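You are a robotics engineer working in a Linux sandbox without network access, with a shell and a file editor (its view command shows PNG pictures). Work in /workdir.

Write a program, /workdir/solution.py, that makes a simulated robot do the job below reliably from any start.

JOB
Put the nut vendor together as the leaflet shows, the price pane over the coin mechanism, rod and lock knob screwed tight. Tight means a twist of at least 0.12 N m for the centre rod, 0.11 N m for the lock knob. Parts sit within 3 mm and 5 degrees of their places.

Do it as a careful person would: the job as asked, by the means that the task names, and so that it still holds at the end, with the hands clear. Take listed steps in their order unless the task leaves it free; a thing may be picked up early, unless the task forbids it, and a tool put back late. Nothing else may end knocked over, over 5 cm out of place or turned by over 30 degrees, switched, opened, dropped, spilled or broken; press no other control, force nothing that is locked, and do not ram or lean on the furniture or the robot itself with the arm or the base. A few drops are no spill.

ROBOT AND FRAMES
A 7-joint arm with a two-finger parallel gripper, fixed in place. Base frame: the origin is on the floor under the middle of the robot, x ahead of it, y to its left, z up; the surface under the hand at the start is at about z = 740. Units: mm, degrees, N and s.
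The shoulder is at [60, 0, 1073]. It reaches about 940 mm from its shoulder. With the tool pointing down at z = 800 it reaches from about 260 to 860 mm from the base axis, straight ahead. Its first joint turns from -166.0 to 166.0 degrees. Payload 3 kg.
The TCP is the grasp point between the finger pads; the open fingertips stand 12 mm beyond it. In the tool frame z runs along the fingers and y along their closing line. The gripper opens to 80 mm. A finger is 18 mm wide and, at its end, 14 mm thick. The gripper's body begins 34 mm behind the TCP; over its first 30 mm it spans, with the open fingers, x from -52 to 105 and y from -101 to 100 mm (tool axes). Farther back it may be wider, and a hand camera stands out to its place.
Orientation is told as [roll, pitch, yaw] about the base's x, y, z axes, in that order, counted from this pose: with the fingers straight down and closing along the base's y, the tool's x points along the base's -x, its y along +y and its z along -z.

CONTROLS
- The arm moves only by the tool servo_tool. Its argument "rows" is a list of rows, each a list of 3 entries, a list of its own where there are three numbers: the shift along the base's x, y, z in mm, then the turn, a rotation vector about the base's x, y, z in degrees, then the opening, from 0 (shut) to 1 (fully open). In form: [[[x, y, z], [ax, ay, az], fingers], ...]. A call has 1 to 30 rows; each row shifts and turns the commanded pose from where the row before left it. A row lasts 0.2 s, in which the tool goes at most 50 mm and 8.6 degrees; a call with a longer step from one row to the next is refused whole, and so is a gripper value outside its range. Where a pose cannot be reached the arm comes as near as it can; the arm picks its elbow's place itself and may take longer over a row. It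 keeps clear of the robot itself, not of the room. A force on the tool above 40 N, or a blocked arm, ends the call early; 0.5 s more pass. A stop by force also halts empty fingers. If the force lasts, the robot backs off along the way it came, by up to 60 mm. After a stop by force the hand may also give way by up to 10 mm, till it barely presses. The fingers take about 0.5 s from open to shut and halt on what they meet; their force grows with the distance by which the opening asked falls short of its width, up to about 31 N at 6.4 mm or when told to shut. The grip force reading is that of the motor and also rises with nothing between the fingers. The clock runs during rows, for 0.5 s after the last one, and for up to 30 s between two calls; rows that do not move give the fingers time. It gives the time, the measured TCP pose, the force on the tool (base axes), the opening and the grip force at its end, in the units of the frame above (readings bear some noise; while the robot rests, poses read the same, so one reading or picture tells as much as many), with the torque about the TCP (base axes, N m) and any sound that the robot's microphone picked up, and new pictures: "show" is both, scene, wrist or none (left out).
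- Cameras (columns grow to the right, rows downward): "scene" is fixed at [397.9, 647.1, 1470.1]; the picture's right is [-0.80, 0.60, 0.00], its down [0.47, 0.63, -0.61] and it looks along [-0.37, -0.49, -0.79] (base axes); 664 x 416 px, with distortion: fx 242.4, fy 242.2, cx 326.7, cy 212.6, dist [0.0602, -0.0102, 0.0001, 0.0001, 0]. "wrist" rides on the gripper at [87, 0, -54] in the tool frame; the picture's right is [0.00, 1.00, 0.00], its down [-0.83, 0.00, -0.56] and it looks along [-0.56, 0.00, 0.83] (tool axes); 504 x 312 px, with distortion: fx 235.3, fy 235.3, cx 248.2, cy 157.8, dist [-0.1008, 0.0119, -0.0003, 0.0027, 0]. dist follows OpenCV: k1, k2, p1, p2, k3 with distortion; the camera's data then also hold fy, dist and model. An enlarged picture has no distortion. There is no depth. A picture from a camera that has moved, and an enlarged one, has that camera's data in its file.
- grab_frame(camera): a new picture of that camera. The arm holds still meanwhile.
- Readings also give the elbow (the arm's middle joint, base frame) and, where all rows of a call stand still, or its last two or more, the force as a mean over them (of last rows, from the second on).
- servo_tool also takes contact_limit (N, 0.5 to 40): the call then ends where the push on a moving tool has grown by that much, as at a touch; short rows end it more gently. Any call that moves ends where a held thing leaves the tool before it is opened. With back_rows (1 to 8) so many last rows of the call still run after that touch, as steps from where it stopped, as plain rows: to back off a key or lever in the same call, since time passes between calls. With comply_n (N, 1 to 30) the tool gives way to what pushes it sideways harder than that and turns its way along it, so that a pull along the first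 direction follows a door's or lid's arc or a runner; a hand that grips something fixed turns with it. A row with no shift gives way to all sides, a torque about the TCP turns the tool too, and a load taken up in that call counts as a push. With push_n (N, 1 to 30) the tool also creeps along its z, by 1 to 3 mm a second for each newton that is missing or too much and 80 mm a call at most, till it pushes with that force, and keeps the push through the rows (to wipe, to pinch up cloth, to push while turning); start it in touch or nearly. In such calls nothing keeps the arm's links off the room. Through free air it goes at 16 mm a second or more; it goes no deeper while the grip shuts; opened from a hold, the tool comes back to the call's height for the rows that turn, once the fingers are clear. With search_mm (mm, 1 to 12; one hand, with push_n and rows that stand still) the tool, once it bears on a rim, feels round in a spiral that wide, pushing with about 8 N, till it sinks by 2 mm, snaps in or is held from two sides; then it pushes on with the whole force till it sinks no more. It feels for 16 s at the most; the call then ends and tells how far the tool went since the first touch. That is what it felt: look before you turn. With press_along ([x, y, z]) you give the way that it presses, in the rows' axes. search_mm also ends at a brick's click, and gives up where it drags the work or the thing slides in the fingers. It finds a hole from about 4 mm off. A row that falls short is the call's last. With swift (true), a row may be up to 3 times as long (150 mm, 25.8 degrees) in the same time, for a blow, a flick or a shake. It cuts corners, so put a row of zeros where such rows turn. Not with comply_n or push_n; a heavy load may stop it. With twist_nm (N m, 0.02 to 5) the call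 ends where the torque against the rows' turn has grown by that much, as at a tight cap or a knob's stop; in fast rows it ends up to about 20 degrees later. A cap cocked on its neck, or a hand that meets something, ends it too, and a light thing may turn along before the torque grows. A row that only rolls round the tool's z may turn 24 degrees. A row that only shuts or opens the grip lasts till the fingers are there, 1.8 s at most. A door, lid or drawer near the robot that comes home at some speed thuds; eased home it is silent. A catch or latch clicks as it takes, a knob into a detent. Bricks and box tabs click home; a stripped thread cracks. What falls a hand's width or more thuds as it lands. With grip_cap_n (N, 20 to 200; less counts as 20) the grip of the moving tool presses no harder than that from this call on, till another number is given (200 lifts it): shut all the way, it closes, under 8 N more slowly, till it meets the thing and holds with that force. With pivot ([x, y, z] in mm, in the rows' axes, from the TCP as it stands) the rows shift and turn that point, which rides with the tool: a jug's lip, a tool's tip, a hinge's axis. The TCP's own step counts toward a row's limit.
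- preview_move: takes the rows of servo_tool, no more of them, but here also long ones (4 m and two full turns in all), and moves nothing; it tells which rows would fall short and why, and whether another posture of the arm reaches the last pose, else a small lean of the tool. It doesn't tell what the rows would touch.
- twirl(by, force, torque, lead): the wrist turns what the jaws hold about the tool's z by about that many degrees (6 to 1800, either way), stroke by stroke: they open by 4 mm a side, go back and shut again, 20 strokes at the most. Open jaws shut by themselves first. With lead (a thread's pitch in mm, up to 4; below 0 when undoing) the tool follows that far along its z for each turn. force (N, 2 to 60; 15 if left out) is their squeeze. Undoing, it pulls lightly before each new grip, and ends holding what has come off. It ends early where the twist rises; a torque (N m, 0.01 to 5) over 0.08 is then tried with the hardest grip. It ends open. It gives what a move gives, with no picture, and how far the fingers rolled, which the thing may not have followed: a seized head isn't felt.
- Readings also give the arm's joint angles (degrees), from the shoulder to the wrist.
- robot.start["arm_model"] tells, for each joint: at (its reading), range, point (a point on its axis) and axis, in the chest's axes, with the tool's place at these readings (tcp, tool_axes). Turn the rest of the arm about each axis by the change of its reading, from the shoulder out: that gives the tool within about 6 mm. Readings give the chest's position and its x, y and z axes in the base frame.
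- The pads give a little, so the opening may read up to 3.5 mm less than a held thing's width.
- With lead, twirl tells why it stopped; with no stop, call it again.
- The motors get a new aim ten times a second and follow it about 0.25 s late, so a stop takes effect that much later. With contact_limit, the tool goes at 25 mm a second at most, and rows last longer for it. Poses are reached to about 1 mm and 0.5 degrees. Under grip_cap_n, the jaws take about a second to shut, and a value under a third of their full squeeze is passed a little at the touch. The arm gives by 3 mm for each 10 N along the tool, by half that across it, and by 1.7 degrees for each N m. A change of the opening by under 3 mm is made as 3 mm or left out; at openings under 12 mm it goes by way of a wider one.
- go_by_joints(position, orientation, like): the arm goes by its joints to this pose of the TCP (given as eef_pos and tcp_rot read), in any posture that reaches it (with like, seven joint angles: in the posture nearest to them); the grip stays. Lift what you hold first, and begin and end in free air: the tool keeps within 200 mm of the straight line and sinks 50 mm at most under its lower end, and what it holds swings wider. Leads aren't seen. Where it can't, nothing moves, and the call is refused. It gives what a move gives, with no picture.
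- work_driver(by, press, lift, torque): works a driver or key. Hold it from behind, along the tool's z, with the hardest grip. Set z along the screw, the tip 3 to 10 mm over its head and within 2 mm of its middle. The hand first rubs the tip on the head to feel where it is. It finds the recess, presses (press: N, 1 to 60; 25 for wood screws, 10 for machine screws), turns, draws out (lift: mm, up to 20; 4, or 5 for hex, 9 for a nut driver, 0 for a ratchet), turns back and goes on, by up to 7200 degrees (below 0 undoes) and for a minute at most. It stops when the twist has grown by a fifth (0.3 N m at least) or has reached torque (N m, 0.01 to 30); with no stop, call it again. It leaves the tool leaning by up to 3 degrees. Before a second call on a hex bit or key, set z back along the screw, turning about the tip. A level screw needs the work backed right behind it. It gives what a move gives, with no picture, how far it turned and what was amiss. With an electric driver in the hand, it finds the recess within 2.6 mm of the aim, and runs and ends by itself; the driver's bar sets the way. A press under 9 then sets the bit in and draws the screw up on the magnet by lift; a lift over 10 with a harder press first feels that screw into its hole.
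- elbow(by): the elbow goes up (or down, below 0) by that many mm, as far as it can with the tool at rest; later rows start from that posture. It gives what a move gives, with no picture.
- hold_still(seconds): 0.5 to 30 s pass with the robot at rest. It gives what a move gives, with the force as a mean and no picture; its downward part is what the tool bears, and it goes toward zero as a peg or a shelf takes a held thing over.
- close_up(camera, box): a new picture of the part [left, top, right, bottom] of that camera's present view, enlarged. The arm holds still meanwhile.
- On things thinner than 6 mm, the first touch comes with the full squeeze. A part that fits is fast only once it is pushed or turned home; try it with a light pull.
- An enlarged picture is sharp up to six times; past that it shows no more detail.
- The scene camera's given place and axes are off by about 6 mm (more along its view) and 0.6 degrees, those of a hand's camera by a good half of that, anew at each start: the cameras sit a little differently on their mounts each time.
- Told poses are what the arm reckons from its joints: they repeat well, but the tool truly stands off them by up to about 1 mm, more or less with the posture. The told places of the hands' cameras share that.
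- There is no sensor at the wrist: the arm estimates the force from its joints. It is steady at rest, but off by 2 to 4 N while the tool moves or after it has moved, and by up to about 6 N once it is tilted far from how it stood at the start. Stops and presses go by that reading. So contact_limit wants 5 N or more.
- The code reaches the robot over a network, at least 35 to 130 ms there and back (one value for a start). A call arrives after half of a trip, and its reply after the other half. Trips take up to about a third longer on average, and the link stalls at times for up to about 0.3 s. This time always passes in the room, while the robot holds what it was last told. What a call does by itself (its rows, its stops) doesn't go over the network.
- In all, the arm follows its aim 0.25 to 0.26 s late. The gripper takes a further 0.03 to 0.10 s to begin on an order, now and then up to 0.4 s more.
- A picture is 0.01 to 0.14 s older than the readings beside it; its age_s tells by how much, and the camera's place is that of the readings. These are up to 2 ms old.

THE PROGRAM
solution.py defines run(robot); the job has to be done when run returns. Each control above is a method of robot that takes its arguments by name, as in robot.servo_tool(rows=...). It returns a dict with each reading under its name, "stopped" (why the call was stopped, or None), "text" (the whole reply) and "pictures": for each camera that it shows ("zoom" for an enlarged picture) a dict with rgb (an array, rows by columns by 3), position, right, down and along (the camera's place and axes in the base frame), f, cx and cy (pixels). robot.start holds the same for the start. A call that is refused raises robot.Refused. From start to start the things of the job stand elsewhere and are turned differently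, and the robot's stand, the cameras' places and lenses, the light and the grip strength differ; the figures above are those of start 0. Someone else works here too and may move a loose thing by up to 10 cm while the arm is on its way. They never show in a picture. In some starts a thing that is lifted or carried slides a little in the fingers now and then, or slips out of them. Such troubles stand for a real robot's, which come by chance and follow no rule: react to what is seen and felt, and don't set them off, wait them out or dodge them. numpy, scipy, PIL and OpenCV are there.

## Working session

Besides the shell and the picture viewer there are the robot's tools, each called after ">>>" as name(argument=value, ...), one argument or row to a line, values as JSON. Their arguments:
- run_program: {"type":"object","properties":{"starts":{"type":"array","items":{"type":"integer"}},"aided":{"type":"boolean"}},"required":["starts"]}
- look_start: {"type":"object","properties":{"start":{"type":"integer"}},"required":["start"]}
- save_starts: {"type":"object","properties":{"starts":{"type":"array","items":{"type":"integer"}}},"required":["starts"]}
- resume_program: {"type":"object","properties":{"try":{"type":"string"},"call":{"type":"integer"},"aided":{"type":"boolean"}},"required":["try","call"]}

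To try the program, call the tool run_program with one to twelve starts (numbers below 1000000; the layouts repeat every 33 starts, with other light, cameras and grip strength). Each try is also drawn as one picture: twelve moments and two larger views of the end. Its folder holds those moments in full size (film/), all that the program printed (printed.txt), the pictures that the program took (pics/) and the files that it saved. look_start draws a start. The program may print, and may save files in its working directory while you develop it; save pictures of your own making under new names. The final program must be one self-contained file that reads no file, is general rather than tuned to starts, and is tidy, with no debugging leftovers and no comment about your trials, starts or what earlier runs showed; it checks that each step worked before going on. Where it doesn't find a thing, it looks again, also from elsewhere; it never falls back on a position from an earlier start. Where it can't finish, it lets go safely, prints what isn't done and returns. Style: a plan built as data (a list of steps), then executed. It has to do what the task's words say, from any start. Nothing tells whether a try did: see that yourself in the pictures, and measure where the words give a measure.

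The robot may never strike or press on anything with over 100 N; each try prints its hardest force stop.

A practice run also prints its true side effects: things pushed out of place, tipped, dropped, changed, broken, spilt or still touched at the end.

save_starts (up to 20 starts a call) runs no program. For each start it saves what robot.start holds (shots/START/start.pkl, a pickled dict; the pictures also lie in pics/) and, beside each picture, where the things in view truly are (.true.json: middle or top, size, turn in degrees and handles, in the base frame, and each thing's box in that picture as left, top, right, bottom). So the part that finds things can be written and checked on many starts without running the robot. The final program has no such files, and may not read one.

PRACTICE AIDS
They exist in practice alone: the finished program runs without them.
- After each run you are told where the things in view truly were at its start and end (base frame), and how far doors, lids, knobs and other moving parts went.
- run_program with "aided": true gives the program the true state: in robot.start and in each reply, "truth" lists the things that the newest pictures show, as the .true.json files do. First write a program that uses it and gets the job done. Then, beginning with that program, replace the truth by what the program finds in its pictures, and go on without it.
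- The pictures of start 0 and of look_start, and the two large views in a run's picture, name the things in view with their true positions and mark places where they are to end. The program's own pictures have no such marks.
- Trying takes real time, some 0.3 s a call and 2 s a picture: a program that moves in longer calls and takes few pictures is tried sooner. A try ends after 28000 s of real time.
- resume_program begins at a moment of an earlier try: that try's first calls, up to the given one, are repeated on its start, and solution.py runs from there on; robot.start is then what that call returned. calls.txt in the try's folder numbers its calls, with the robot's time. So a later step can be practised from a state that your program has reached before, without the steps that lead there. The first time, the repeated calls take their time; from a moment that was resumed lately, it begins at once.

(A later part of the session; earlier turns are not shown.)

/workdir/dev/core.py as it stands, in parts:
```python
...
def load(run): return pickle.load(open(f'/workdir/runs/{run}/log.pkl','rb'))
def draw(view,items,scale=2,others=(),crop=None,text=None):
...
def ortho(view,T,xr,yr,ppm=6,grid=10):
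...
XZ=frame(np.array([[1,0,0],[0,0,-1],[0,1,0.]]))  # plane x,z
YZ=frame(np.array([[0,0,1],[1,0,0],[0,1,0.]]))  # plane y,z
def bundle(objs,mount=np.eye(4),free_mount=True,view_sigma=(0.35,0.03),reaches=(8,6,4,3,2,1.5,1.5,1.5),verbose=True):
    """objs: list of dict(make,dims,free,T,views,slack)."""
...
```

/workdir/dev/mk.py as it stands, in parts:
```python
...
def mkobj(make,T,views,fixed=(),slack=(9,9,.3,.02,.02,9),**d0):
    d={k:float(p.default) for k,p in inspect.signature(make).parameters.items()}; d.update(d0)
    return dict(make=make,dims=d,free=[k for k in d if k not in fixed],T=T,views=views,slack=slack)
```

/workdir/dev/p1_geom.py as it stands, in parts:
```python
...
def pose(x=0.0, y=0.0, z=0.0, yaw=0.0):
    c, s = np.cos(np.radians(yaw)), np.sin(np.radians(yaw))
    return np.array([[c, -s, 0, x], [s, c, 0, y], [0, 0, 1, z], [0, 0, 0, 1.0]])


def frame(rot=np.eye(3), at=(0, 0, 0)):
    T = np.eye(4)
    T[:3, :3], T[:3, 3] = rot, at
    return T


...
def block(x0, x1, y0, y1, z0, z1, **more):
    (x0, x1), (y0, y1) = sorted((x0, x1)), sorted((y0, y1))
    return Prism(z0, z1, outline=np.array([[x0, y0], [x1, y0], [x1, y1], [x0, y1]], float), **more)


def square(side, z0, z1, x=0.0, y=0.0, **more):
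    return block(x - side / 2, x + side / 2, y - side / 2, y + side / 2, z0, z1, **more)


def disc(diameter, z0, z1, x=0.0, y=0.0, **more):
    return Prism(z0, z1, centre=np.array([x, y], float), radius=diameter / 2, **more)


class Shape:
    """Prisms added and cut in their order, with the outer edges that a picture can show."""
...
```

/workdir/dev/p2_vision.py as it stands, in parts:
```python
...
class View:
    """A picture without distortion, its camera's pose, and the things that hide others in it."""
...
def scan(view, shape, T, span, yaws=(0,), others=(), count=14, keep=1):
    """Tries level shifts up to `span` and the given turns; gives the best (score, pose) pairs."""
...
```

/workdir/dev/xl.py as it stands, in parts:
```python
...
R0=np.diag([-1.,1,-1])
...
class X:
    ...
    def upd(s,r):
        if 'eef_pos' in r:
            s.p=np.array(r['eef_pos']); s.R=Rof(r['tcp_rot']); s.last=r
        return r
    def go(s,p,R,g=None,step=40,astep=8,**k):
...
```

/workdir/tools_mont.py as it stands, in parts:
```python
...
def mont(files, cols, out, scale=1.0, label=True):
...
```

View /workdir/tmp/m1.png

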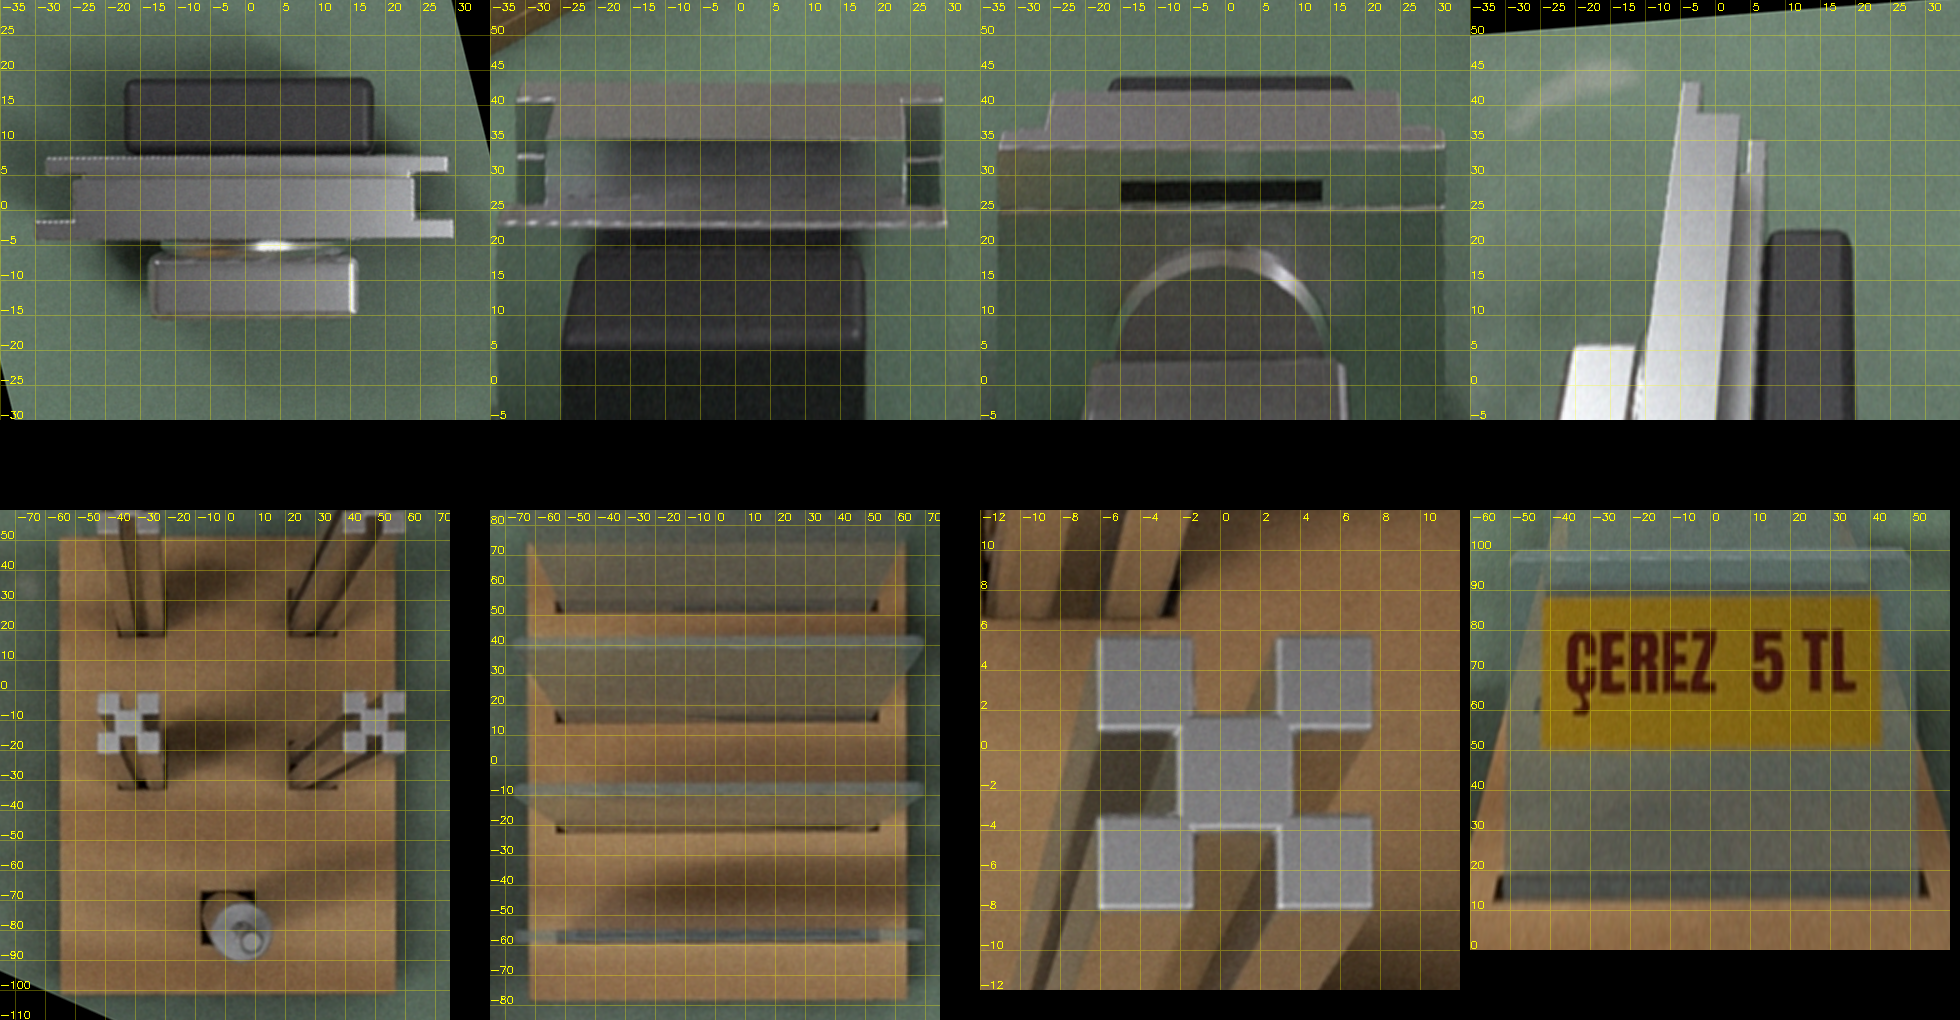

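View /workdir/tmp/m.png

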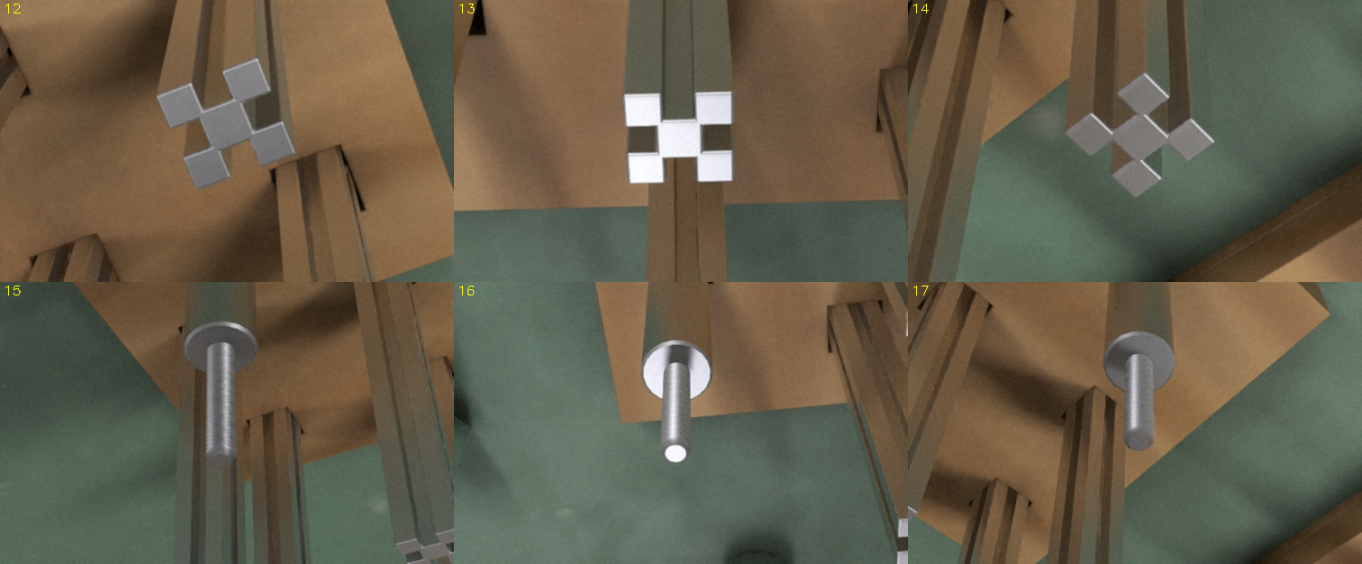

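```bash
cd /workdir; cat >> dev/mk.py <<'E'
def mech(w=60,h=44,f0=-4,f1=-1.7,cw=49,c1=4.7,r0=4.9,r1=7.5,rw=58,rh=36,bw=36,b1=19,bz0=5,bz1=29,dw=30,d0=-19,dz0=15,dz1=22):
    return Shape([block(-w/2,w/2,f0,f1,0,h,edges='ts'),block(-cw/2,cw/2,f1,c1,0,h,edges='t'),block(-rw/2,rw/2,r0,r1,0,rh,edges='ts'),block(-bw/2,bw/2,r1,b1,bz0,bz1),
      block(-dw/2,dw/2,d0,-7,dz0,dz1,edges='t')],gap=1.2)
def post(w=13.8,g=4.4,c=5.6,h=110):
    a=(w-g)/2; o=(w+g)/4
    return Shape([square(c,0,h,edges='t'),*[square(a,0,h,x*o,y*o,edges='t') for x in(-1,1) for y in(-1,1)]],gap=0.6)
def rod(d=16,h=80,sd=6,sh=110):
    return Shape([disc(d,0,h),disc(sd,h,sh,edges='s')],gap=1)
def prack(w=112,y0=-101,y1=51,h=15,hw=16,hx=28,hy=25,ry=-75,rw=18):
    return Shape([block(-w/2,w/2,y0,y1,0,h),*[square(hw,5,h,x*hx,y*hy,cut=True,edges='t') for x in(-1,1) for y in(-1,1)],square(rw,5,h,0,ry,cut=True,edges='t')],gap=2)
def grack(w=126,l=152,h=15,sl=107,sw=3.6,p=36):
    return Shape([block(-w/2,w/2,-l/2,l/2,0,h),*[block(-sl/2,sl/2,(k-1.5)*p-sw/2,(k-1.5)*p+sw/2,5,h,cut=True,edges='t') for k in range(4)]],gap=2)
def pane(w=102,t=3,h=93):
    return Shape([block(-w/2,w/2,-t/2,t/2,0,h)],gap=2,clear=True)
def knob(d=24,h=17,td=19,tz=20):
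    return Shape([disc(d,0,h,edges=''),disc(td,h,tz,edges='t')],gap=0.7)
E
cat > tmp/a.py <<'E'
import sys; sys.path.insert(0,'/workdir/dev')
from mk import *
G=float(sys.argv[1])
def lin(V):
    for v in V: v.smooth=cv2.GaussianBlur((v.rgb.astype(np.float32)/128)**G*128/G,(0,0),0.7)
L=load('006_start7'); 
m,prev=pickle.load(open('tmp/b2.pkl','rb'))
V=[View(e['pic'],m) for e in L]; lin(V)
vs=lambda name:[v for v,e in zip(V,L) if e['name']==name]
prev[5][0].update(R=41.8,ty=-53,py=-47)
prev[0][0].update(ry0=14,ry1=17,rz=14)
O=[mkobj(f,p[1],vs(n),fx,**p[0]) for f,n,fx,p in zip([body,deck,lid,wheel,sleeve,cover,drawer],['base','deck','lid','wheel','sleeve','cover','drawer'],[['fl','pz','sz'],[],[],[],[],[],[]],prev)]
O+=[mkobj(knob,pose(321,-616,740),vs('knob'),['d','h']),mkobj(mech,pose(422,-696,740,180),vs('mech'))]
m=bundle(O,m,reaches=(8,6,4,4,3,3,2,2,1.5,1.5))
pickle.dump((m,[(o['dims'],o['T']) for o in O]),open('tmp/b3.pkl','wb'))
ims=[draw(o['views'][k],[(o['make'](**o['dims']),o['T'])],crop=25,scale=1.5) for o in O[-2:] for k in (1,3)]
L=load('008_start5'); m=pickle.load(open('tmp/m5.pkl','rb')); V=[View(e['pic'],m) for e in L]; lin(V)
P=pose(528.5,-254.5,740,-93); Gr=pose(539.5,-65.5,740,-95)
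posts=[(post(),P@pose(x*28,y*25,5)) for x in(-1,1) for y in(-1,1)]+[(rod(),P@pose(0,-75,5))]
fr=(2,2,.3,2,2,2)
O2=[mkobj(deck,pose(497.6,287,740,-155.4),vs('deck'),list(prev[1][0]),**O[1]['dims']),mkobj(mech,pose(348,-289,740,126),vs('mech'),**O[-1]['dims']),mkobj(prack,P,vs('posts')),mkobj(grack,Gr,vs('panes')+vs('pane')),
 mkobj(post,pose(505,-225,745,-93),vs('post'),['h'],slack=(3,3,1,.02,.02,3)),mkobj(rod,P@pose(0,-75,5),vs('rod'),['sh'],slack=fr),mkobj(pane,pose(486,-61,745,-95),vs('pane'),slack=fr)]
O2[2]['others']=posts
for o in O2[4:6]:
    o['T']=scan(o['views'][1],o['make'](),o['T'],4)[0][1]
m=bundle(O2,m,reaches=(8,8,6,4,4,3,3,2,2,1.5,1.5))
ims+=[draw(o['views'][k],[(o['make'](**o['dims']),o['T'])],crop=25,scale=1.5,others=o.get('others',())) for o in O2[1:] for k in (-1,)]
mont(ims,4,'tmp/m.png',0.8)
E
python3 tmp/a.py 2.2; python3 tmp/a.py 1
```

```text
share 0.86 rms 0.27 mount [-0.38  1.67  5.13] [0.116 0.307 0.188] [0.17 0.12 0.84 0.02 0.04 0.06]
body [ 460.05 -239.83  741.05] -90.02 lean 0.03 w=129.86(0.42) h=83.58(0.35) wi=119.72(0.39) nw=49.98(0.20) nz=38.54(0.35) cd=11.81(0.08) cz=111.24(0.40) sd=5.94(0.14) ry0=13.23(0.10) ry1=17.67(0.12) rz=16.18(0.37) pw=141.15(0.51)
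deck [569.91 -48.51 740.03] -110.47 lean 0.01 w=129.36(0.44) h=26.68(0.39) b=6.63(0.43) wd=83.90(0.29) wz=10.88(0.42) s=54.29(0.19) sw=14.80(0.08) cd=12.82(0.16) dy=-26.75(0.16) dd=20.68(0.18) py=-46.76(0.17) pd=7.82(0.11) pz=34.97(0.41) td=3.59(0.11) tz=42.22(0.41)
lid [519.63 125.88 740.04] 0.07 lean 0.02 w=132.43(0.45) h=9.32(0.41) b=-0.87(0.43) bd=38.86(0.15) bz=21.29(0.41) hd=7.59(0.13)
wheel [341.55 -76.57 739.58] 114.32 lean 0.02 d=81.24(0.35) h=13.55(0.09) hd=22.11(0.11) hz=23.41(0.13) cd=12.99(0.08) r=26.17(0.11) pd=22.86(0.10)
sleeve [381.92  57.95 740.59] 0.01 lean 0.0 d=26.88(0.13) h=19.98(0.11) z=11.93(0.08) bd=21.93(0.12) cd=20.81(0.10)
cover [ 310.14 -282.57  739.8 ] -163.4 lean 0.02 t=2.83(0.07) rd=25.54(0.11) hd=7.20(0.06) R=40.79(0.16) half=54.11(0.05) tw=13.75(0.07) ty=-51.77(0.21) py=-46.90(0.19) pd=5.15(0.07) fw=3.23(0.05) f0=-17.16(0.08) f1=-38.60(0.16) fz=19.80(0.11)
drawer [ 395.13 -513.67  739.99] 32.76 lean 0.02 l=113.55(0.45) w=39.33(0.16) h=49.73(0.42) t=1.46(0.03) fw=3.70(0.06) fl=35.30(0.20) fz=69.64(0.43)
knob [ 321.01 -615.94  740.01] -0.0 lean 0.0 td=19.31(0.11) tz=20.32(0.43)
mech [ 421.97 -695.54  739.94] 179.94 lean 0.02 w=59.16(0.25) h=43.84(0.40) f0=-5.40(0.10) f1=-2.52(0.10) cw=48.06(0.21) c1=3.22(0.11) r0=3.87(0.11) r1=6.60(0.11) rw=58.85(0.25) rh=35.70(0.40) bw=36.57(0.16) b1=18.09(0.14) bz0=-0.27(0.45) bz1=32.97(0.40) dw=31.36(0.16) d0=-18.06(0.11) dz0=15.00(2.00) dz1=21.12(0.40)
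share 0.76 rms 0.3 mount [-0.03 -0.29 -0.96] [0.046 0.001 0.263] [0.29 0.23 0.31 0.04 0.07 0.11]
deck [496.57 286.62 738.28] -155.51 lean 0.02 
mech [ 347.88 -288.63  739.51] 126.15 lean 0.0 w=59.98(0.12) h=39.82(0.39) f0=-4.01(0.06) f1=-1.46(0.06) cw=48.78(0.11) c1=4.48(0.06) r0=5.58(0.06) r1=8.05(0.06) rw=59.81(0.12) rh=31.56(0.39) bw=37.02(0.08) b1=19.95(0.07) bz0=-2.99(0.43) bz1=28.24(0.40) dw=31.18(0.09) d0=-16.73(0.06) dz0=15.00(2.00) dz1=15.12(0.40)
prack [ 527.61 -254.11  739.81] -92.92 lean 0.0 w=110.68(0.20) y0=-100.70(0.20) y1=50.26(0.13) h=13.72(0.46) hw=16.70(0.12) hx=28.19(0.09) hy=25.20(0.08) ry=-75.60(0.18) rw=18.49(0.16)
grack [538.66 -65.5  745.37] -94.83 lean 0.02 w=127.29(0.17) l=154.13(0.21) h=0.84(0.12) sl=107.00(2.00) sw=3.60(2.00) p=36.00(2.00)
post [ 503.83 -225.21  739.86] -92.92 lean 0.0 w=13.87(0.05) g=4.23(0.03) c=5.82(0.03)
rod [ 453.4  -251.75  744.87] -93.0 lean 0.93 d=15.50(0.06) h=74.32(0.55) sd=4.64(0.04)
pane [483.53 -60.82 745.55] -94.81 lean 2.81 w=103.37(0.18) t=4.81(0.07) h=89.02(0.37)
share 0.9 rms 0.29 mount [-0.28  1.54  4.58] [0.097 0.28  0.226] [0.16 0.12 0.83 0.02 0.04 0.05]
body [ 460.15 -239.91  741.35] -90.08 lean 0.05 w=130.32(0.41) h=82.88(0.32) wi=119.99(0.38) nw=50.35(0.19) nz=37.65(0.30) cd=11.96(0.07) cz=110.72(0.38) sd=6.08(0.15) ry0=13.30(0.09) ry1=17.32(0.10) rz=15.16(0.31) pw=141.29(0.50)
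deck [569.94 -48.56 740.02] -110.51 lean 0.01 w=129.67(0.43) h=26.56(0.39) b=6.51(0.41) wd=83.89(0.29) wz=10.72(0.41) s=54.45(0.18) sw=14.44(0.07) cd=12.55(0.14) dy=-26.82(0.13) dd=20.54(0.15) py=-46.86(0.17) pd=8.08(0.11) pz=34.94(0.41) td=3.80(0.11) tz=42.17(0.41)
lid [519.64 125.87 740.04] 0.0 lean 0.02 w=132.90(0.44) h=9.22(0.41) b=-0.74(0.42) bd=39.11(0.16) bz=21.19(0.42) hd=7.23(0.14)
wheel [341.54 -76.58 739.53] 114.28 lean 0.02 d=81.58(0.35) h=13.55(0.08) hd=22.16(0.11) hz=23.39(0.12) cd=12.92(0.08) r=26.25(0.11) pd=22.80(0.10)
sleeve [381.94  57.96 740.5 ] -0.0 lean 0.0 d=26.99(0.13) h=20.08(0.10) z=12.02(0.08) bd=22.03(0.11) cd=20.84(0.10)
cover [ 310.18 -282.67  739.85] -163.45 lean 0.02 t=2.67(0.05) rd=25.75(0.11) hd=7.08(0.06) R=40.99(0.16) half=54.20(0.05) tw=13.84(0.07) ty=-51.95(0.20) py=-47.04(0.19) pd=5.01(0.07) fw=3.34(0.04) f0=-17.30(0.08) f1=-38.68(0.16) fz=19.67(0.10)
drawer [ 395.24 -513.87  739.98] 32.68 lean 0.02 l=115.43(0.44) w=40.35(0.16) h=49.47(0.42) t=2.29(0.03) fw=3.89(0.05) fl=34.80(0.16) fz=69.48(0.43)
knob [ 321.1  -615.92  739.99] 0.0 lean 0.0 td=19.03(0.12) tz=19.72(0.43)
mech [ 422.01 -695.52  739.94] 179.89 lean 0.02 w=59.35(0.24) h=43.83(0.40) f0=-5.36(0.08) f1=-2.44(0.09) cw=48.21(0.21) c1=3.34(0.10) r0=3.93(0.10) r1=6.76(0.10) rw=59.04(0.24) rh=35.57(0.40) bw=36.55(0.16) b1=18.21(0.13) bz0=-0.12(0.43) bz1=32.87(0.40) dw=31.49(0.15) d0=-18.04(0.10) dz0=15.00(2.00) dz1=21.06(0.40)
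share 0.83 rms 0.31 mount [ 0.5   2.44 -3.16] [-0.072 -0.114  0.24 ] [0.28 0.2  0.31 0.03 0.07 0.1 ]
deck [497.48 287.1  740.1 ] -155.51 lean 0.02 
mech [ 348.55 -288.88  739.96] 126.14 lean 0.01 w=59.62(0.11) h=43.48(0.39) f0=-3.96(0.05) f1=-1.17(0.05) cw=48.77(0.10) c1=4.50(0.06) r0=5.61(0.06) r1=8.11(0.06) rw=59.61(0.11) rh=35.24(0.39) bw=36.97(0.07) b1=19.75(0.07) bz0=0.56(0.41) bz1=32.44(0.39) dw=30.95(0.09) d0=-16.51(0.06) dz0=15.00(2.00) dz1=19.87(0.40)
prack [ 528.26 -254.55  740.08] -92.92 lean 0.0 w=109.95(0.18) y0=-99.98(0.16) y1=49.91(0.11) h=19.07(0.23) hw=16.43(0.10) hx=27.94(0.08) hy=25.02(0.07) ry=-75.03(0.16) rw=18.03(0.15)
grack [537.06 -65.34 739.86] -94.87 lean 0.01 w=123.87(0.16) l=149.81(0.20) h=19.42(0.12) sl=106.04(0.18) sw=4.55(0.03) p=35.99(0.05)
post [ 504.29 -225.28  744.58] -92.93 lean 0.0 w=13.76(0.05) g=4.14(0.02) c=5.82(0.03)
rod [ 453.39 -251.95  744.98] -93.0 lean 1.03 d=15.40(0.06) h=78.97(0.55) sd=4.64(0.04)
pane [485.99 -61.15 745.33] -94.9 lean 0.56 w=102.03(0.17) t=3.05(0.05) h=92.05(0.32)
```

View /workdir/tmp/m.png

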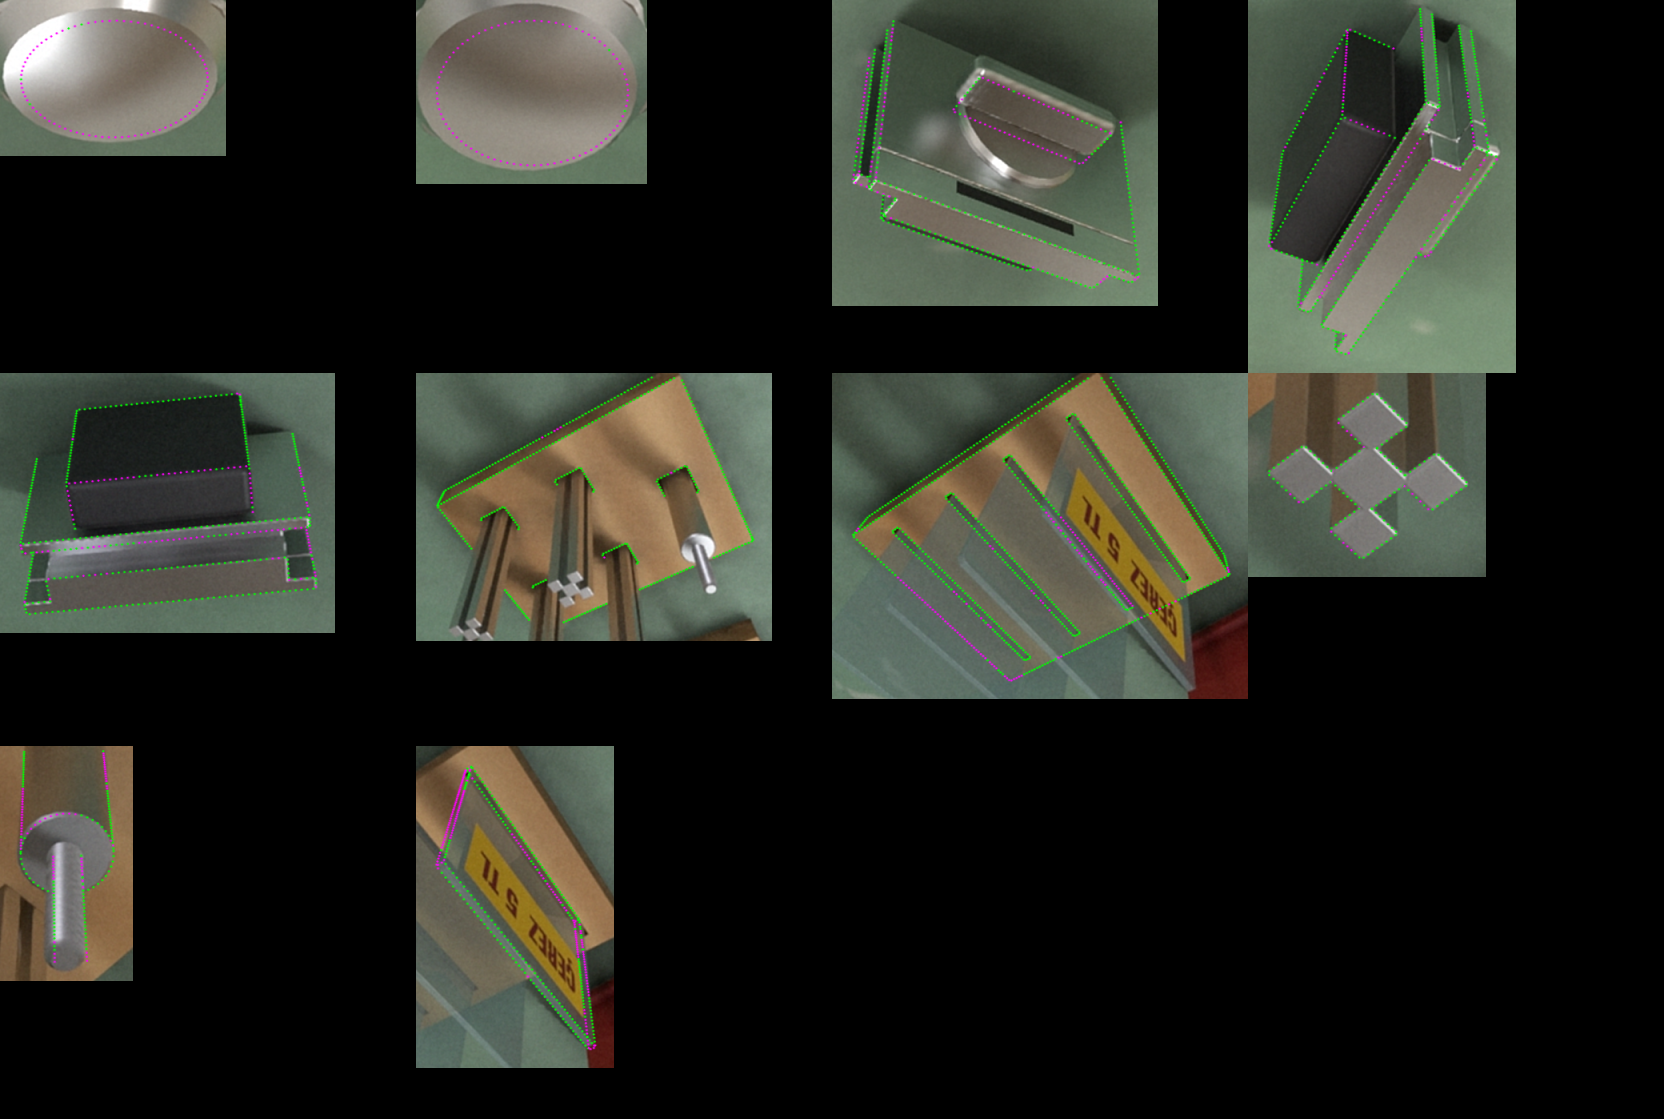

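```bash
cd /workdir
cat > solution.py <<'E'
import sys; sys.path.insert(0,'/workdir/dev')
from xl import *
def run(robot):
    x=X(robot); rng=np.random.default_rng(0)
    x.go((500,-100,950),R0); c=x.p.copy()
    def mv(ds,**k):
        nonlocal c
        ds=np.array(ds,float); c=c+ds.sum(0)
        r=x.upd(robot.servo_tool(rows=[[d.tolist(),[0,0,0],1] for d in ds],**k)); return x.p-c
    pats={'plain':lambda d:[d],
     'side3':lambda d:[d+[0,3,0],[0,-3,0]],
     'diag3':lambda d:[d+[3,3,3],[-3,-3,-3]],
     'diag3slow':lambda d:[d+[3,3,3],[-1,-1,-1],[-1,-1,-1],[-1,-1,-1]],
     'diag2':lambda d:[d+[2,2,2],[0,0,0],[-2,-2,-2]],
     'diag6':lambda d:[d+[6,6,6],[0,0,0],[-4,-4,-4],[-1.5,-1.5,-1.5],[-.5,-.5,-.5]],
     'dither':lambda d:[d+[2,2,0],[-3.5,-3.5,0],[2.5,2.5,0],[-1.5,-1.5,0],[.5,.5,0]],
     'up':lambda d:[d+[0,0,6],[0,0,-3],[0,0,-3]]}
    for n,p in pats.items():
        E=[mv(p(np.r_[rng.uniform(-.7,.7,2),0])) for i in range(12)]
        print(n,np.mean(E,0).round(2),np.std(E,0).round(2),np.round(np.array(E)[:,1],1))
    for i in range(6):
        e=mv([[.5,.5,0]]); o=[e[:2].round(1)]
        for k in range(3): x.upd(robot.hold_still(seconds=1)); o.append((x.p-c)[:2].round(1))
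        print(o)
    print(robot.preview_move(rows=[[[400,0,-100],[0,0,0],1],[[-400,0,0],[0,0,170],1],[[0,0,0],[0,0,90],1]]))
    print(robot.preview_move(rows=[[[100,0,-100],[0,0,0],1]]))
E
```

```text
(no output)
```

>>> run_program(
  starts=[5],
  aided=true,
)

```text
start 5: the program ran to its end; ended at 148 s after 123 calls; force stops 0; side effects: none; picture: runs/009_start5/film.png
truly, at the start (base frame, mm): coin drawer middle [738.0, -199.0, 775.0], turned 87.0 degrees; coin mechanism middle [348.0, -289.0, 762.0], turned 126.0 degrees; hopper deck middle [498.0, 288.0, 761.0], turned -155.0 degrees; portion wheel middle [328.0, -58.0, 752.0], turned 31.0 degrees; portion sleeve middle [445.0, 487.0, 750.0], turned -147.0 degrees; portion sleeve middle [435.0, 579.0, 750.0], turned 82.0 degrees; portion sleeve middle [296.0, 627.0, 750.0], turned -165.0 degrees; chute cover middle [348.0, 412.0, 750.0], turned 25.0 degrees; corner post middle [505.0, -225.0, 800.0], turned -93.0 degrees; corner post middle [502.0, -281.0, 800.0], turned -93.0 degrees; corner post middle [555.0, -228.0, 800.0], turned -93.0 degrees; corner post middle [552.0, -284.0, 800.0], turned -93.0 degrees; clear pane middle [593.0, -70.0, 791.0], turned -95.0 degrees; clear pane middle [557.0, -67.0, 791.0], turned -95.0 degrees; clear pane middle [521.0, -64.0, 791.0], turned -95.0 degrees; price pane middle [486.0, -61.0, 791.0], turned -95.0 degrees
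truly, at the end (base frame, mm): coin drawer middle [738.0, -199.0, 775.0], turned 87.0 degrees; coin mechanism middle [348.0, -289.0, 762.0], turned 126.0 degrees; hopper deck middle [498.0, 288.0, 761.0], turned -155.0 degrees; portion wheel middle [328.0, -58.0, 752.0], turned 31.0 degrees; portion sleeve middle [445.0, 487.0, 750.0], turned -147.0 degrees; portion sleeve middle [435.0, 579.0, 750.0], turned 82.0 degrees; portion sleeve middle [296.0, 627.0, 750.0], turned -165.0 degrees; chute cover middle [348.0, 412.0, 750.0], turned 25.0 degrees; corner post middle [505.0, -225.0, 800.0], turned -93.0 degrees; corner post middle [502.0, -281.0, 800.0], turned -93.0 degrees; corner post middle [555.0, -228.0, 800.0], turned -93.0 degrees; corner post middle [552.0, -284.0, 800.0], turned -93.0 degrees; clear pane middle [593.0, -70.0, 791.0], turned -95.0 degrees; clear pane middle [557.0, -67.0, 791.0], turned -95.0 degrees; clear pane middle [521.0, -64.0, 791.0], turned -95.0 degrees; price pane middle [486.0, -61.0, 791.0], turned -95.0 degrees
61.0, 791.0], 'size': [102.0, 3.0, 93.0], 'yaw': -95.0, 'tilt': 2, 'foot_top_z': [745.0, 838.0]}], 'pictures': {}}
{'stopped': None, 'text': 'every row is in reach', 'every row is in reach': '', 'truth': [{'name': 'coin drawer', 'centre': [738.0, -199.0, 775.0], 'size': [116.0, 41.0, 70.0], 'yaw': 87.0, 'tilt': 0, 'foot_top_z': [740.0, 810.0]}, {'name': 'coin mechanism', 'centre': [348.0, -289.0, 762.0], 'size': [60.0, 38.0, 44.0], 'yaw': 126.0, 'tilt': 0, 'foot_top_z': [740.0, 784.0]}, {'name': 'hopper deck', 'centre': [498.0, 288.0, 761.0], 'size': [130.0, 130.0, 43.0], 'yaw': -155.0, 'tilt': 0, 'foot_top_z': [740.0, 783.0]}, {'name': 'portion wheel', 'centre': [328.0, -58.0, 752.0], 'size': [82.0, 82.0, 24.0], 'yaw':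 31.0, 'tilt': 0, 'foot_top_z': [740.0, 764.0]}, {'name': 'portion sleeve', 'centre': [445.0, 487.0, 750.0], 'size': [27.0, 26.0, 21.0], 'yaw': -147.0, 'tilt': 0, 'foot_top_z': [740.0, 761.0]}, {'name': 'portion sleeve', 'centre': [435.0, 579.0, 750.0], 'size': [27.0, 26.0, 21.0], 'yaw': 82.0, 'tilt': 0, 'foot_top_z': [740.0, 761.0]}, {'name': 'portion sleeve', 'centre': [296.0, 627.0, 750.0], 'size': [27.0, 26.0, 21.0], 'yaw': -165.0, 'tilt': 0, 'foot_top_z': [740.0, 761.0]}, {'name': 'chute cover', 'centre': [348.0, 412.0, 750.0], 'size': [66.0, 65.0, 20.0], 'yaw': 25.0, 'tilt': 0, 'foot_top_z': [740.0, 760.0]}, {'name': 'corner post', 'centre': [505.0, -225.0, 800.0], 'size': [14.0, 14.0, 110.0], 'yaw': -93.0, 'tilt': 0, 'foot_top_z': [745.0, 855.0]}, {'name': 'corner post', 'centre': [502.0, -281.0, 800.0], 'size': [14.0, 14.0, 110.0], 'yaw': -93.0, 'tilt': 0, 'foot_top_z': [745.0, 855.0]}, {'name': 'corner post', 'centre': [555.0, -228.0, 800.0], 'size': [14.0, 14.0, 110.0], 'yaw': -93.0, 'tilt': 0, 'foot_top_z': [745.0, 855.0]}, {'name': 'corner post', 'centre': [552.0, -284.0, 800.0], 'size': [14.0, 14.0, 110.0], 'yaw': -93.0, 'tilt': 0, 'foot_top_z': [745.0, 855.0]}, {'name': 'clear pane', 'centre': [593.0, -70.0, 791.0], 'size': [102.0, 3.0, 93.0], 'yaw': -95.0, 'tilt': 2, 'foot_top_z': [745.0, 838.0]}, {'name': 'clear pane', 'centre': [557.0, -67.0, 791.0], 'size': [102.0, 3.0, 93.0], 'yaw': -95.0, 'tilt': 2, 'foot_top_z': [745.0, 838.0]}, {'name': 'clear pane', 'centre': [521.0, -64.0, 791.0], 'size': [102.0, 3.0, 93.0], 'yaw': -95.0, 'tilt': 2, 'foot_top_z': [745.0, 838.0]}, {'name': 'price pane', 'centre': [486.0, -61.0, 791.0], 'size': [102.0, 3.0, 93.0], 'yaw': -95.0, 'tilt': 2, 'foot_top_z': [745.0, 838.0]}], 'pictures': {}}
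```

```bash
cd /workdir; d=$(ls runs|tail -1); cut -c1-700 runs/$d/printed.txt
```

```text
plain [-0.47  0.54 -0.05] [0.35 0.4  0.05] [ 0.6  1.4  0.8  0.5  0.5  0.3  1.  -0.   0.   0.1  0.7  0.5]
side3 [-0.47  0.26 -0.1 ] [0.26 0.24 0.17] [ 0.3  0.5  0.4  0.6 -0.  -0.   0.1 -0.1  0.2  0.6  0.1  0.5]
diag3 [-0.58  0.29 -0.28] [0.25 0.2  0.27] [ 0.4  0.3  0.6  0.4  0.4  0.1  0.1  0.6 -0.   0.2  0.5  0.1]
diag3slow [-0.52  0.11 -0.21] [0.24 0.26 0.27] [ 0.2  0.8  0.1  0.   0.3 -0.3  0.4 -0.   0.1 -0.2  0.  -0. ]
diag2 [-0.38  0.36 -0.27] [0.14 0.31 0.18] [ 0.4  0.2  0.5  0.5 -0.2  0.4  1.   0.3 -0.1  0.5  0.3  0.7]
diag6 [-0.17 -0.21 -0.25] [0.26 0.19 0.31] [-0.  -0.2 -0.  -0.1 -0.5 -0.1 -0.5 -0.3 -0.2  0.  -0.1 -0.5]
dither [-0.45 -0.09 -0.17] [0.25 0.33 0.18] [-0.5 -0.4 -0.4 -0.1  0.4  0.5  0.1  0.2 -0.2 -0.2  0.1 -0.6]
up [-0.43 -0.03 -0.19] [0.21 0.17 0.19] [ 0.2 -0.1 -0.2  0.  -0.  -0.1 -0.   0.3 -0.  -0.2 -0.4  0.1]
[array([-0.5,  0.1]), array([-0.5, -0. ]), array([-0.5, -0. ]), array([-0.5, -0. ])]
[array([-0.1,  0.5]), array([-0.1,  0.5]), array([-0.1,  0.5]), array([-0.1,  0.5])]
[array([-0.6, -0. ]), array([-0.6, -0. ]), array([-0.6, -0. ]), array([-0.6, -0. ])]
[array([-0.6,  0.3]), array([-0.7,  0.2]), array([-0.7,  0.2]), array([-0.7,  0.2])]
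[array([-0.4,  0.2]), array([-0.4,  0.2]), array([-0.4,  0.2]), array([-0.4,  0.2])]
[array([-0.9, -0.3]), array([-0.9, -0.3]), array([-0.9, -0.3]), array([-0.9, -0.3])]
{'stopped': None, 'text': 'would fall short: row 1, 2, 3 (row 1: the arm is stretched; short by 48.0 mm and 0.0 degrees; another posture of the arm reaches the last pose)', 'would fall short': 'row 1, 2, 3 (row 1: the arm is stretched; short by 48.0 mm and 0.0 degrees; another posture of the arm reaches the last pose)', 'truth': [{'name': 'coin drawer', 'centre': [738.0, -199.0, 775.0], 'size': [116.0, 41.0, 70.0], 'yaw': 87.0, 'tilt': 0, 'foot_top_z': [740.0, 810.0]}, {'name': 'coin mechanism', 'centre': [348.0, -289.0, 762.0], 'size': [60.0, 38.0, 44.0], 'yaw': 126.0, 'tilt': 0, 'foot_top_z': [740.0, 784.0]}, {'name': 'hopper deck', 'centre': [498.0, 288.0, 761.0], 'size': [130.0, 130.0, 4
{'stopped': None, 'text': 'every row is in reach', 'every row is in reach': '', 'truth': [{'name': 'coin drawer', 'centre': [738.0, -199.0, 775.0], 'size': [116.0, 41.0, 70.0], 'yaw': 87.0, 'tilt': 0, 'foot_top_z': [740.0, 810.0]}, {'name': 'coin mechanism', 'centre': [348.0, -289.0, 762.0], 'size': [60.0, 38.0, 44.0], 'yaw': 126.0, 'tilt': 0, 'foot_top_z': [740.0, 784.0]}, {'name': 'hopper deck', 'centre': [498.0, 288.0, 761.0], 'size': [130.0, 130.0, 43.0], 'yaw': -155.0, 'tilt': 0, 'foot_top_z': [740.0, 783.0]}, {'name': 'portion wheel', 'centre': [328.0, -58.0, 752.0], 'size': [82.0, 82.0, 24.0], 'yaw': 31.0, 'tilt': 0, 'foot_top_z': [740.0, 764.0]}, {'name': 'portion sleeve', 'centre': 
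```

```bash
cd /workdir
ls . dev runs; python3 - <<'E'
import sys; sys.path.insert(0,'/workdir/dev')
from mk import *
L=load('007_start7'); m,prev=pickle.load(open('tmp/b3.pkl','rb'))
ims=[]
for i in (17,19):
    e=L[i]; v=View(e['pic'],m); T=frame(e['R'],e['p']); print(e['w'])
    ims.append(ortho(v,T@pose(x=8.75)@YZ,(-70,70),(-35,20),6,5))
e=L[1]; v=View(e['pic'],m)
ims.append(cv2.resize(np.ascontiguousarray(v.rgb[:,:,::-1]),None,fx=1.6,fy=1.6))
L6=load('006_start7')
V=[View(e['pic'],m) for e in L6 if e['name']=='knob']
o=mkobj(knob,pose(321,-616,740),V,['d','h'],td=22.)
bundle([o],m,free_mount=False,reaches=(12,12,8,6,4,2,2))
ims.append(np.hstack([ortho(V[0],o['T']@pose(z=17),(-18,18),(-18,18),11,2),ortho(V[1],o['T']@pose(yaw=28)@XZ,(-18,18),(-8,28),11,2)]))
mont(ims,2,'tmp/m.png')
E
```

```text
.:
dev
pics
runs
shots
solution.py
start0
tmp
tools_mont.py

dev:
__pycache__
core.py
mk.py
p1_geom.py
p2_vision.py
vl.py
xl.py

runs:
002_start1
003_start7
004_start7
005_start7
006_start7
007_start7
008_start5
009_start5
80.0
16.1
share 0.98 rms 0.2 mount [-0.28  1.54  4.58] [0.097 0.28  0.226] [0. 0. 0. 0. 0. 0.]
knob [ 321.22 -616.5   739.98] 0.0 lean 0.0 td=22.01(0.04) tz=19.09(0.39)
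```

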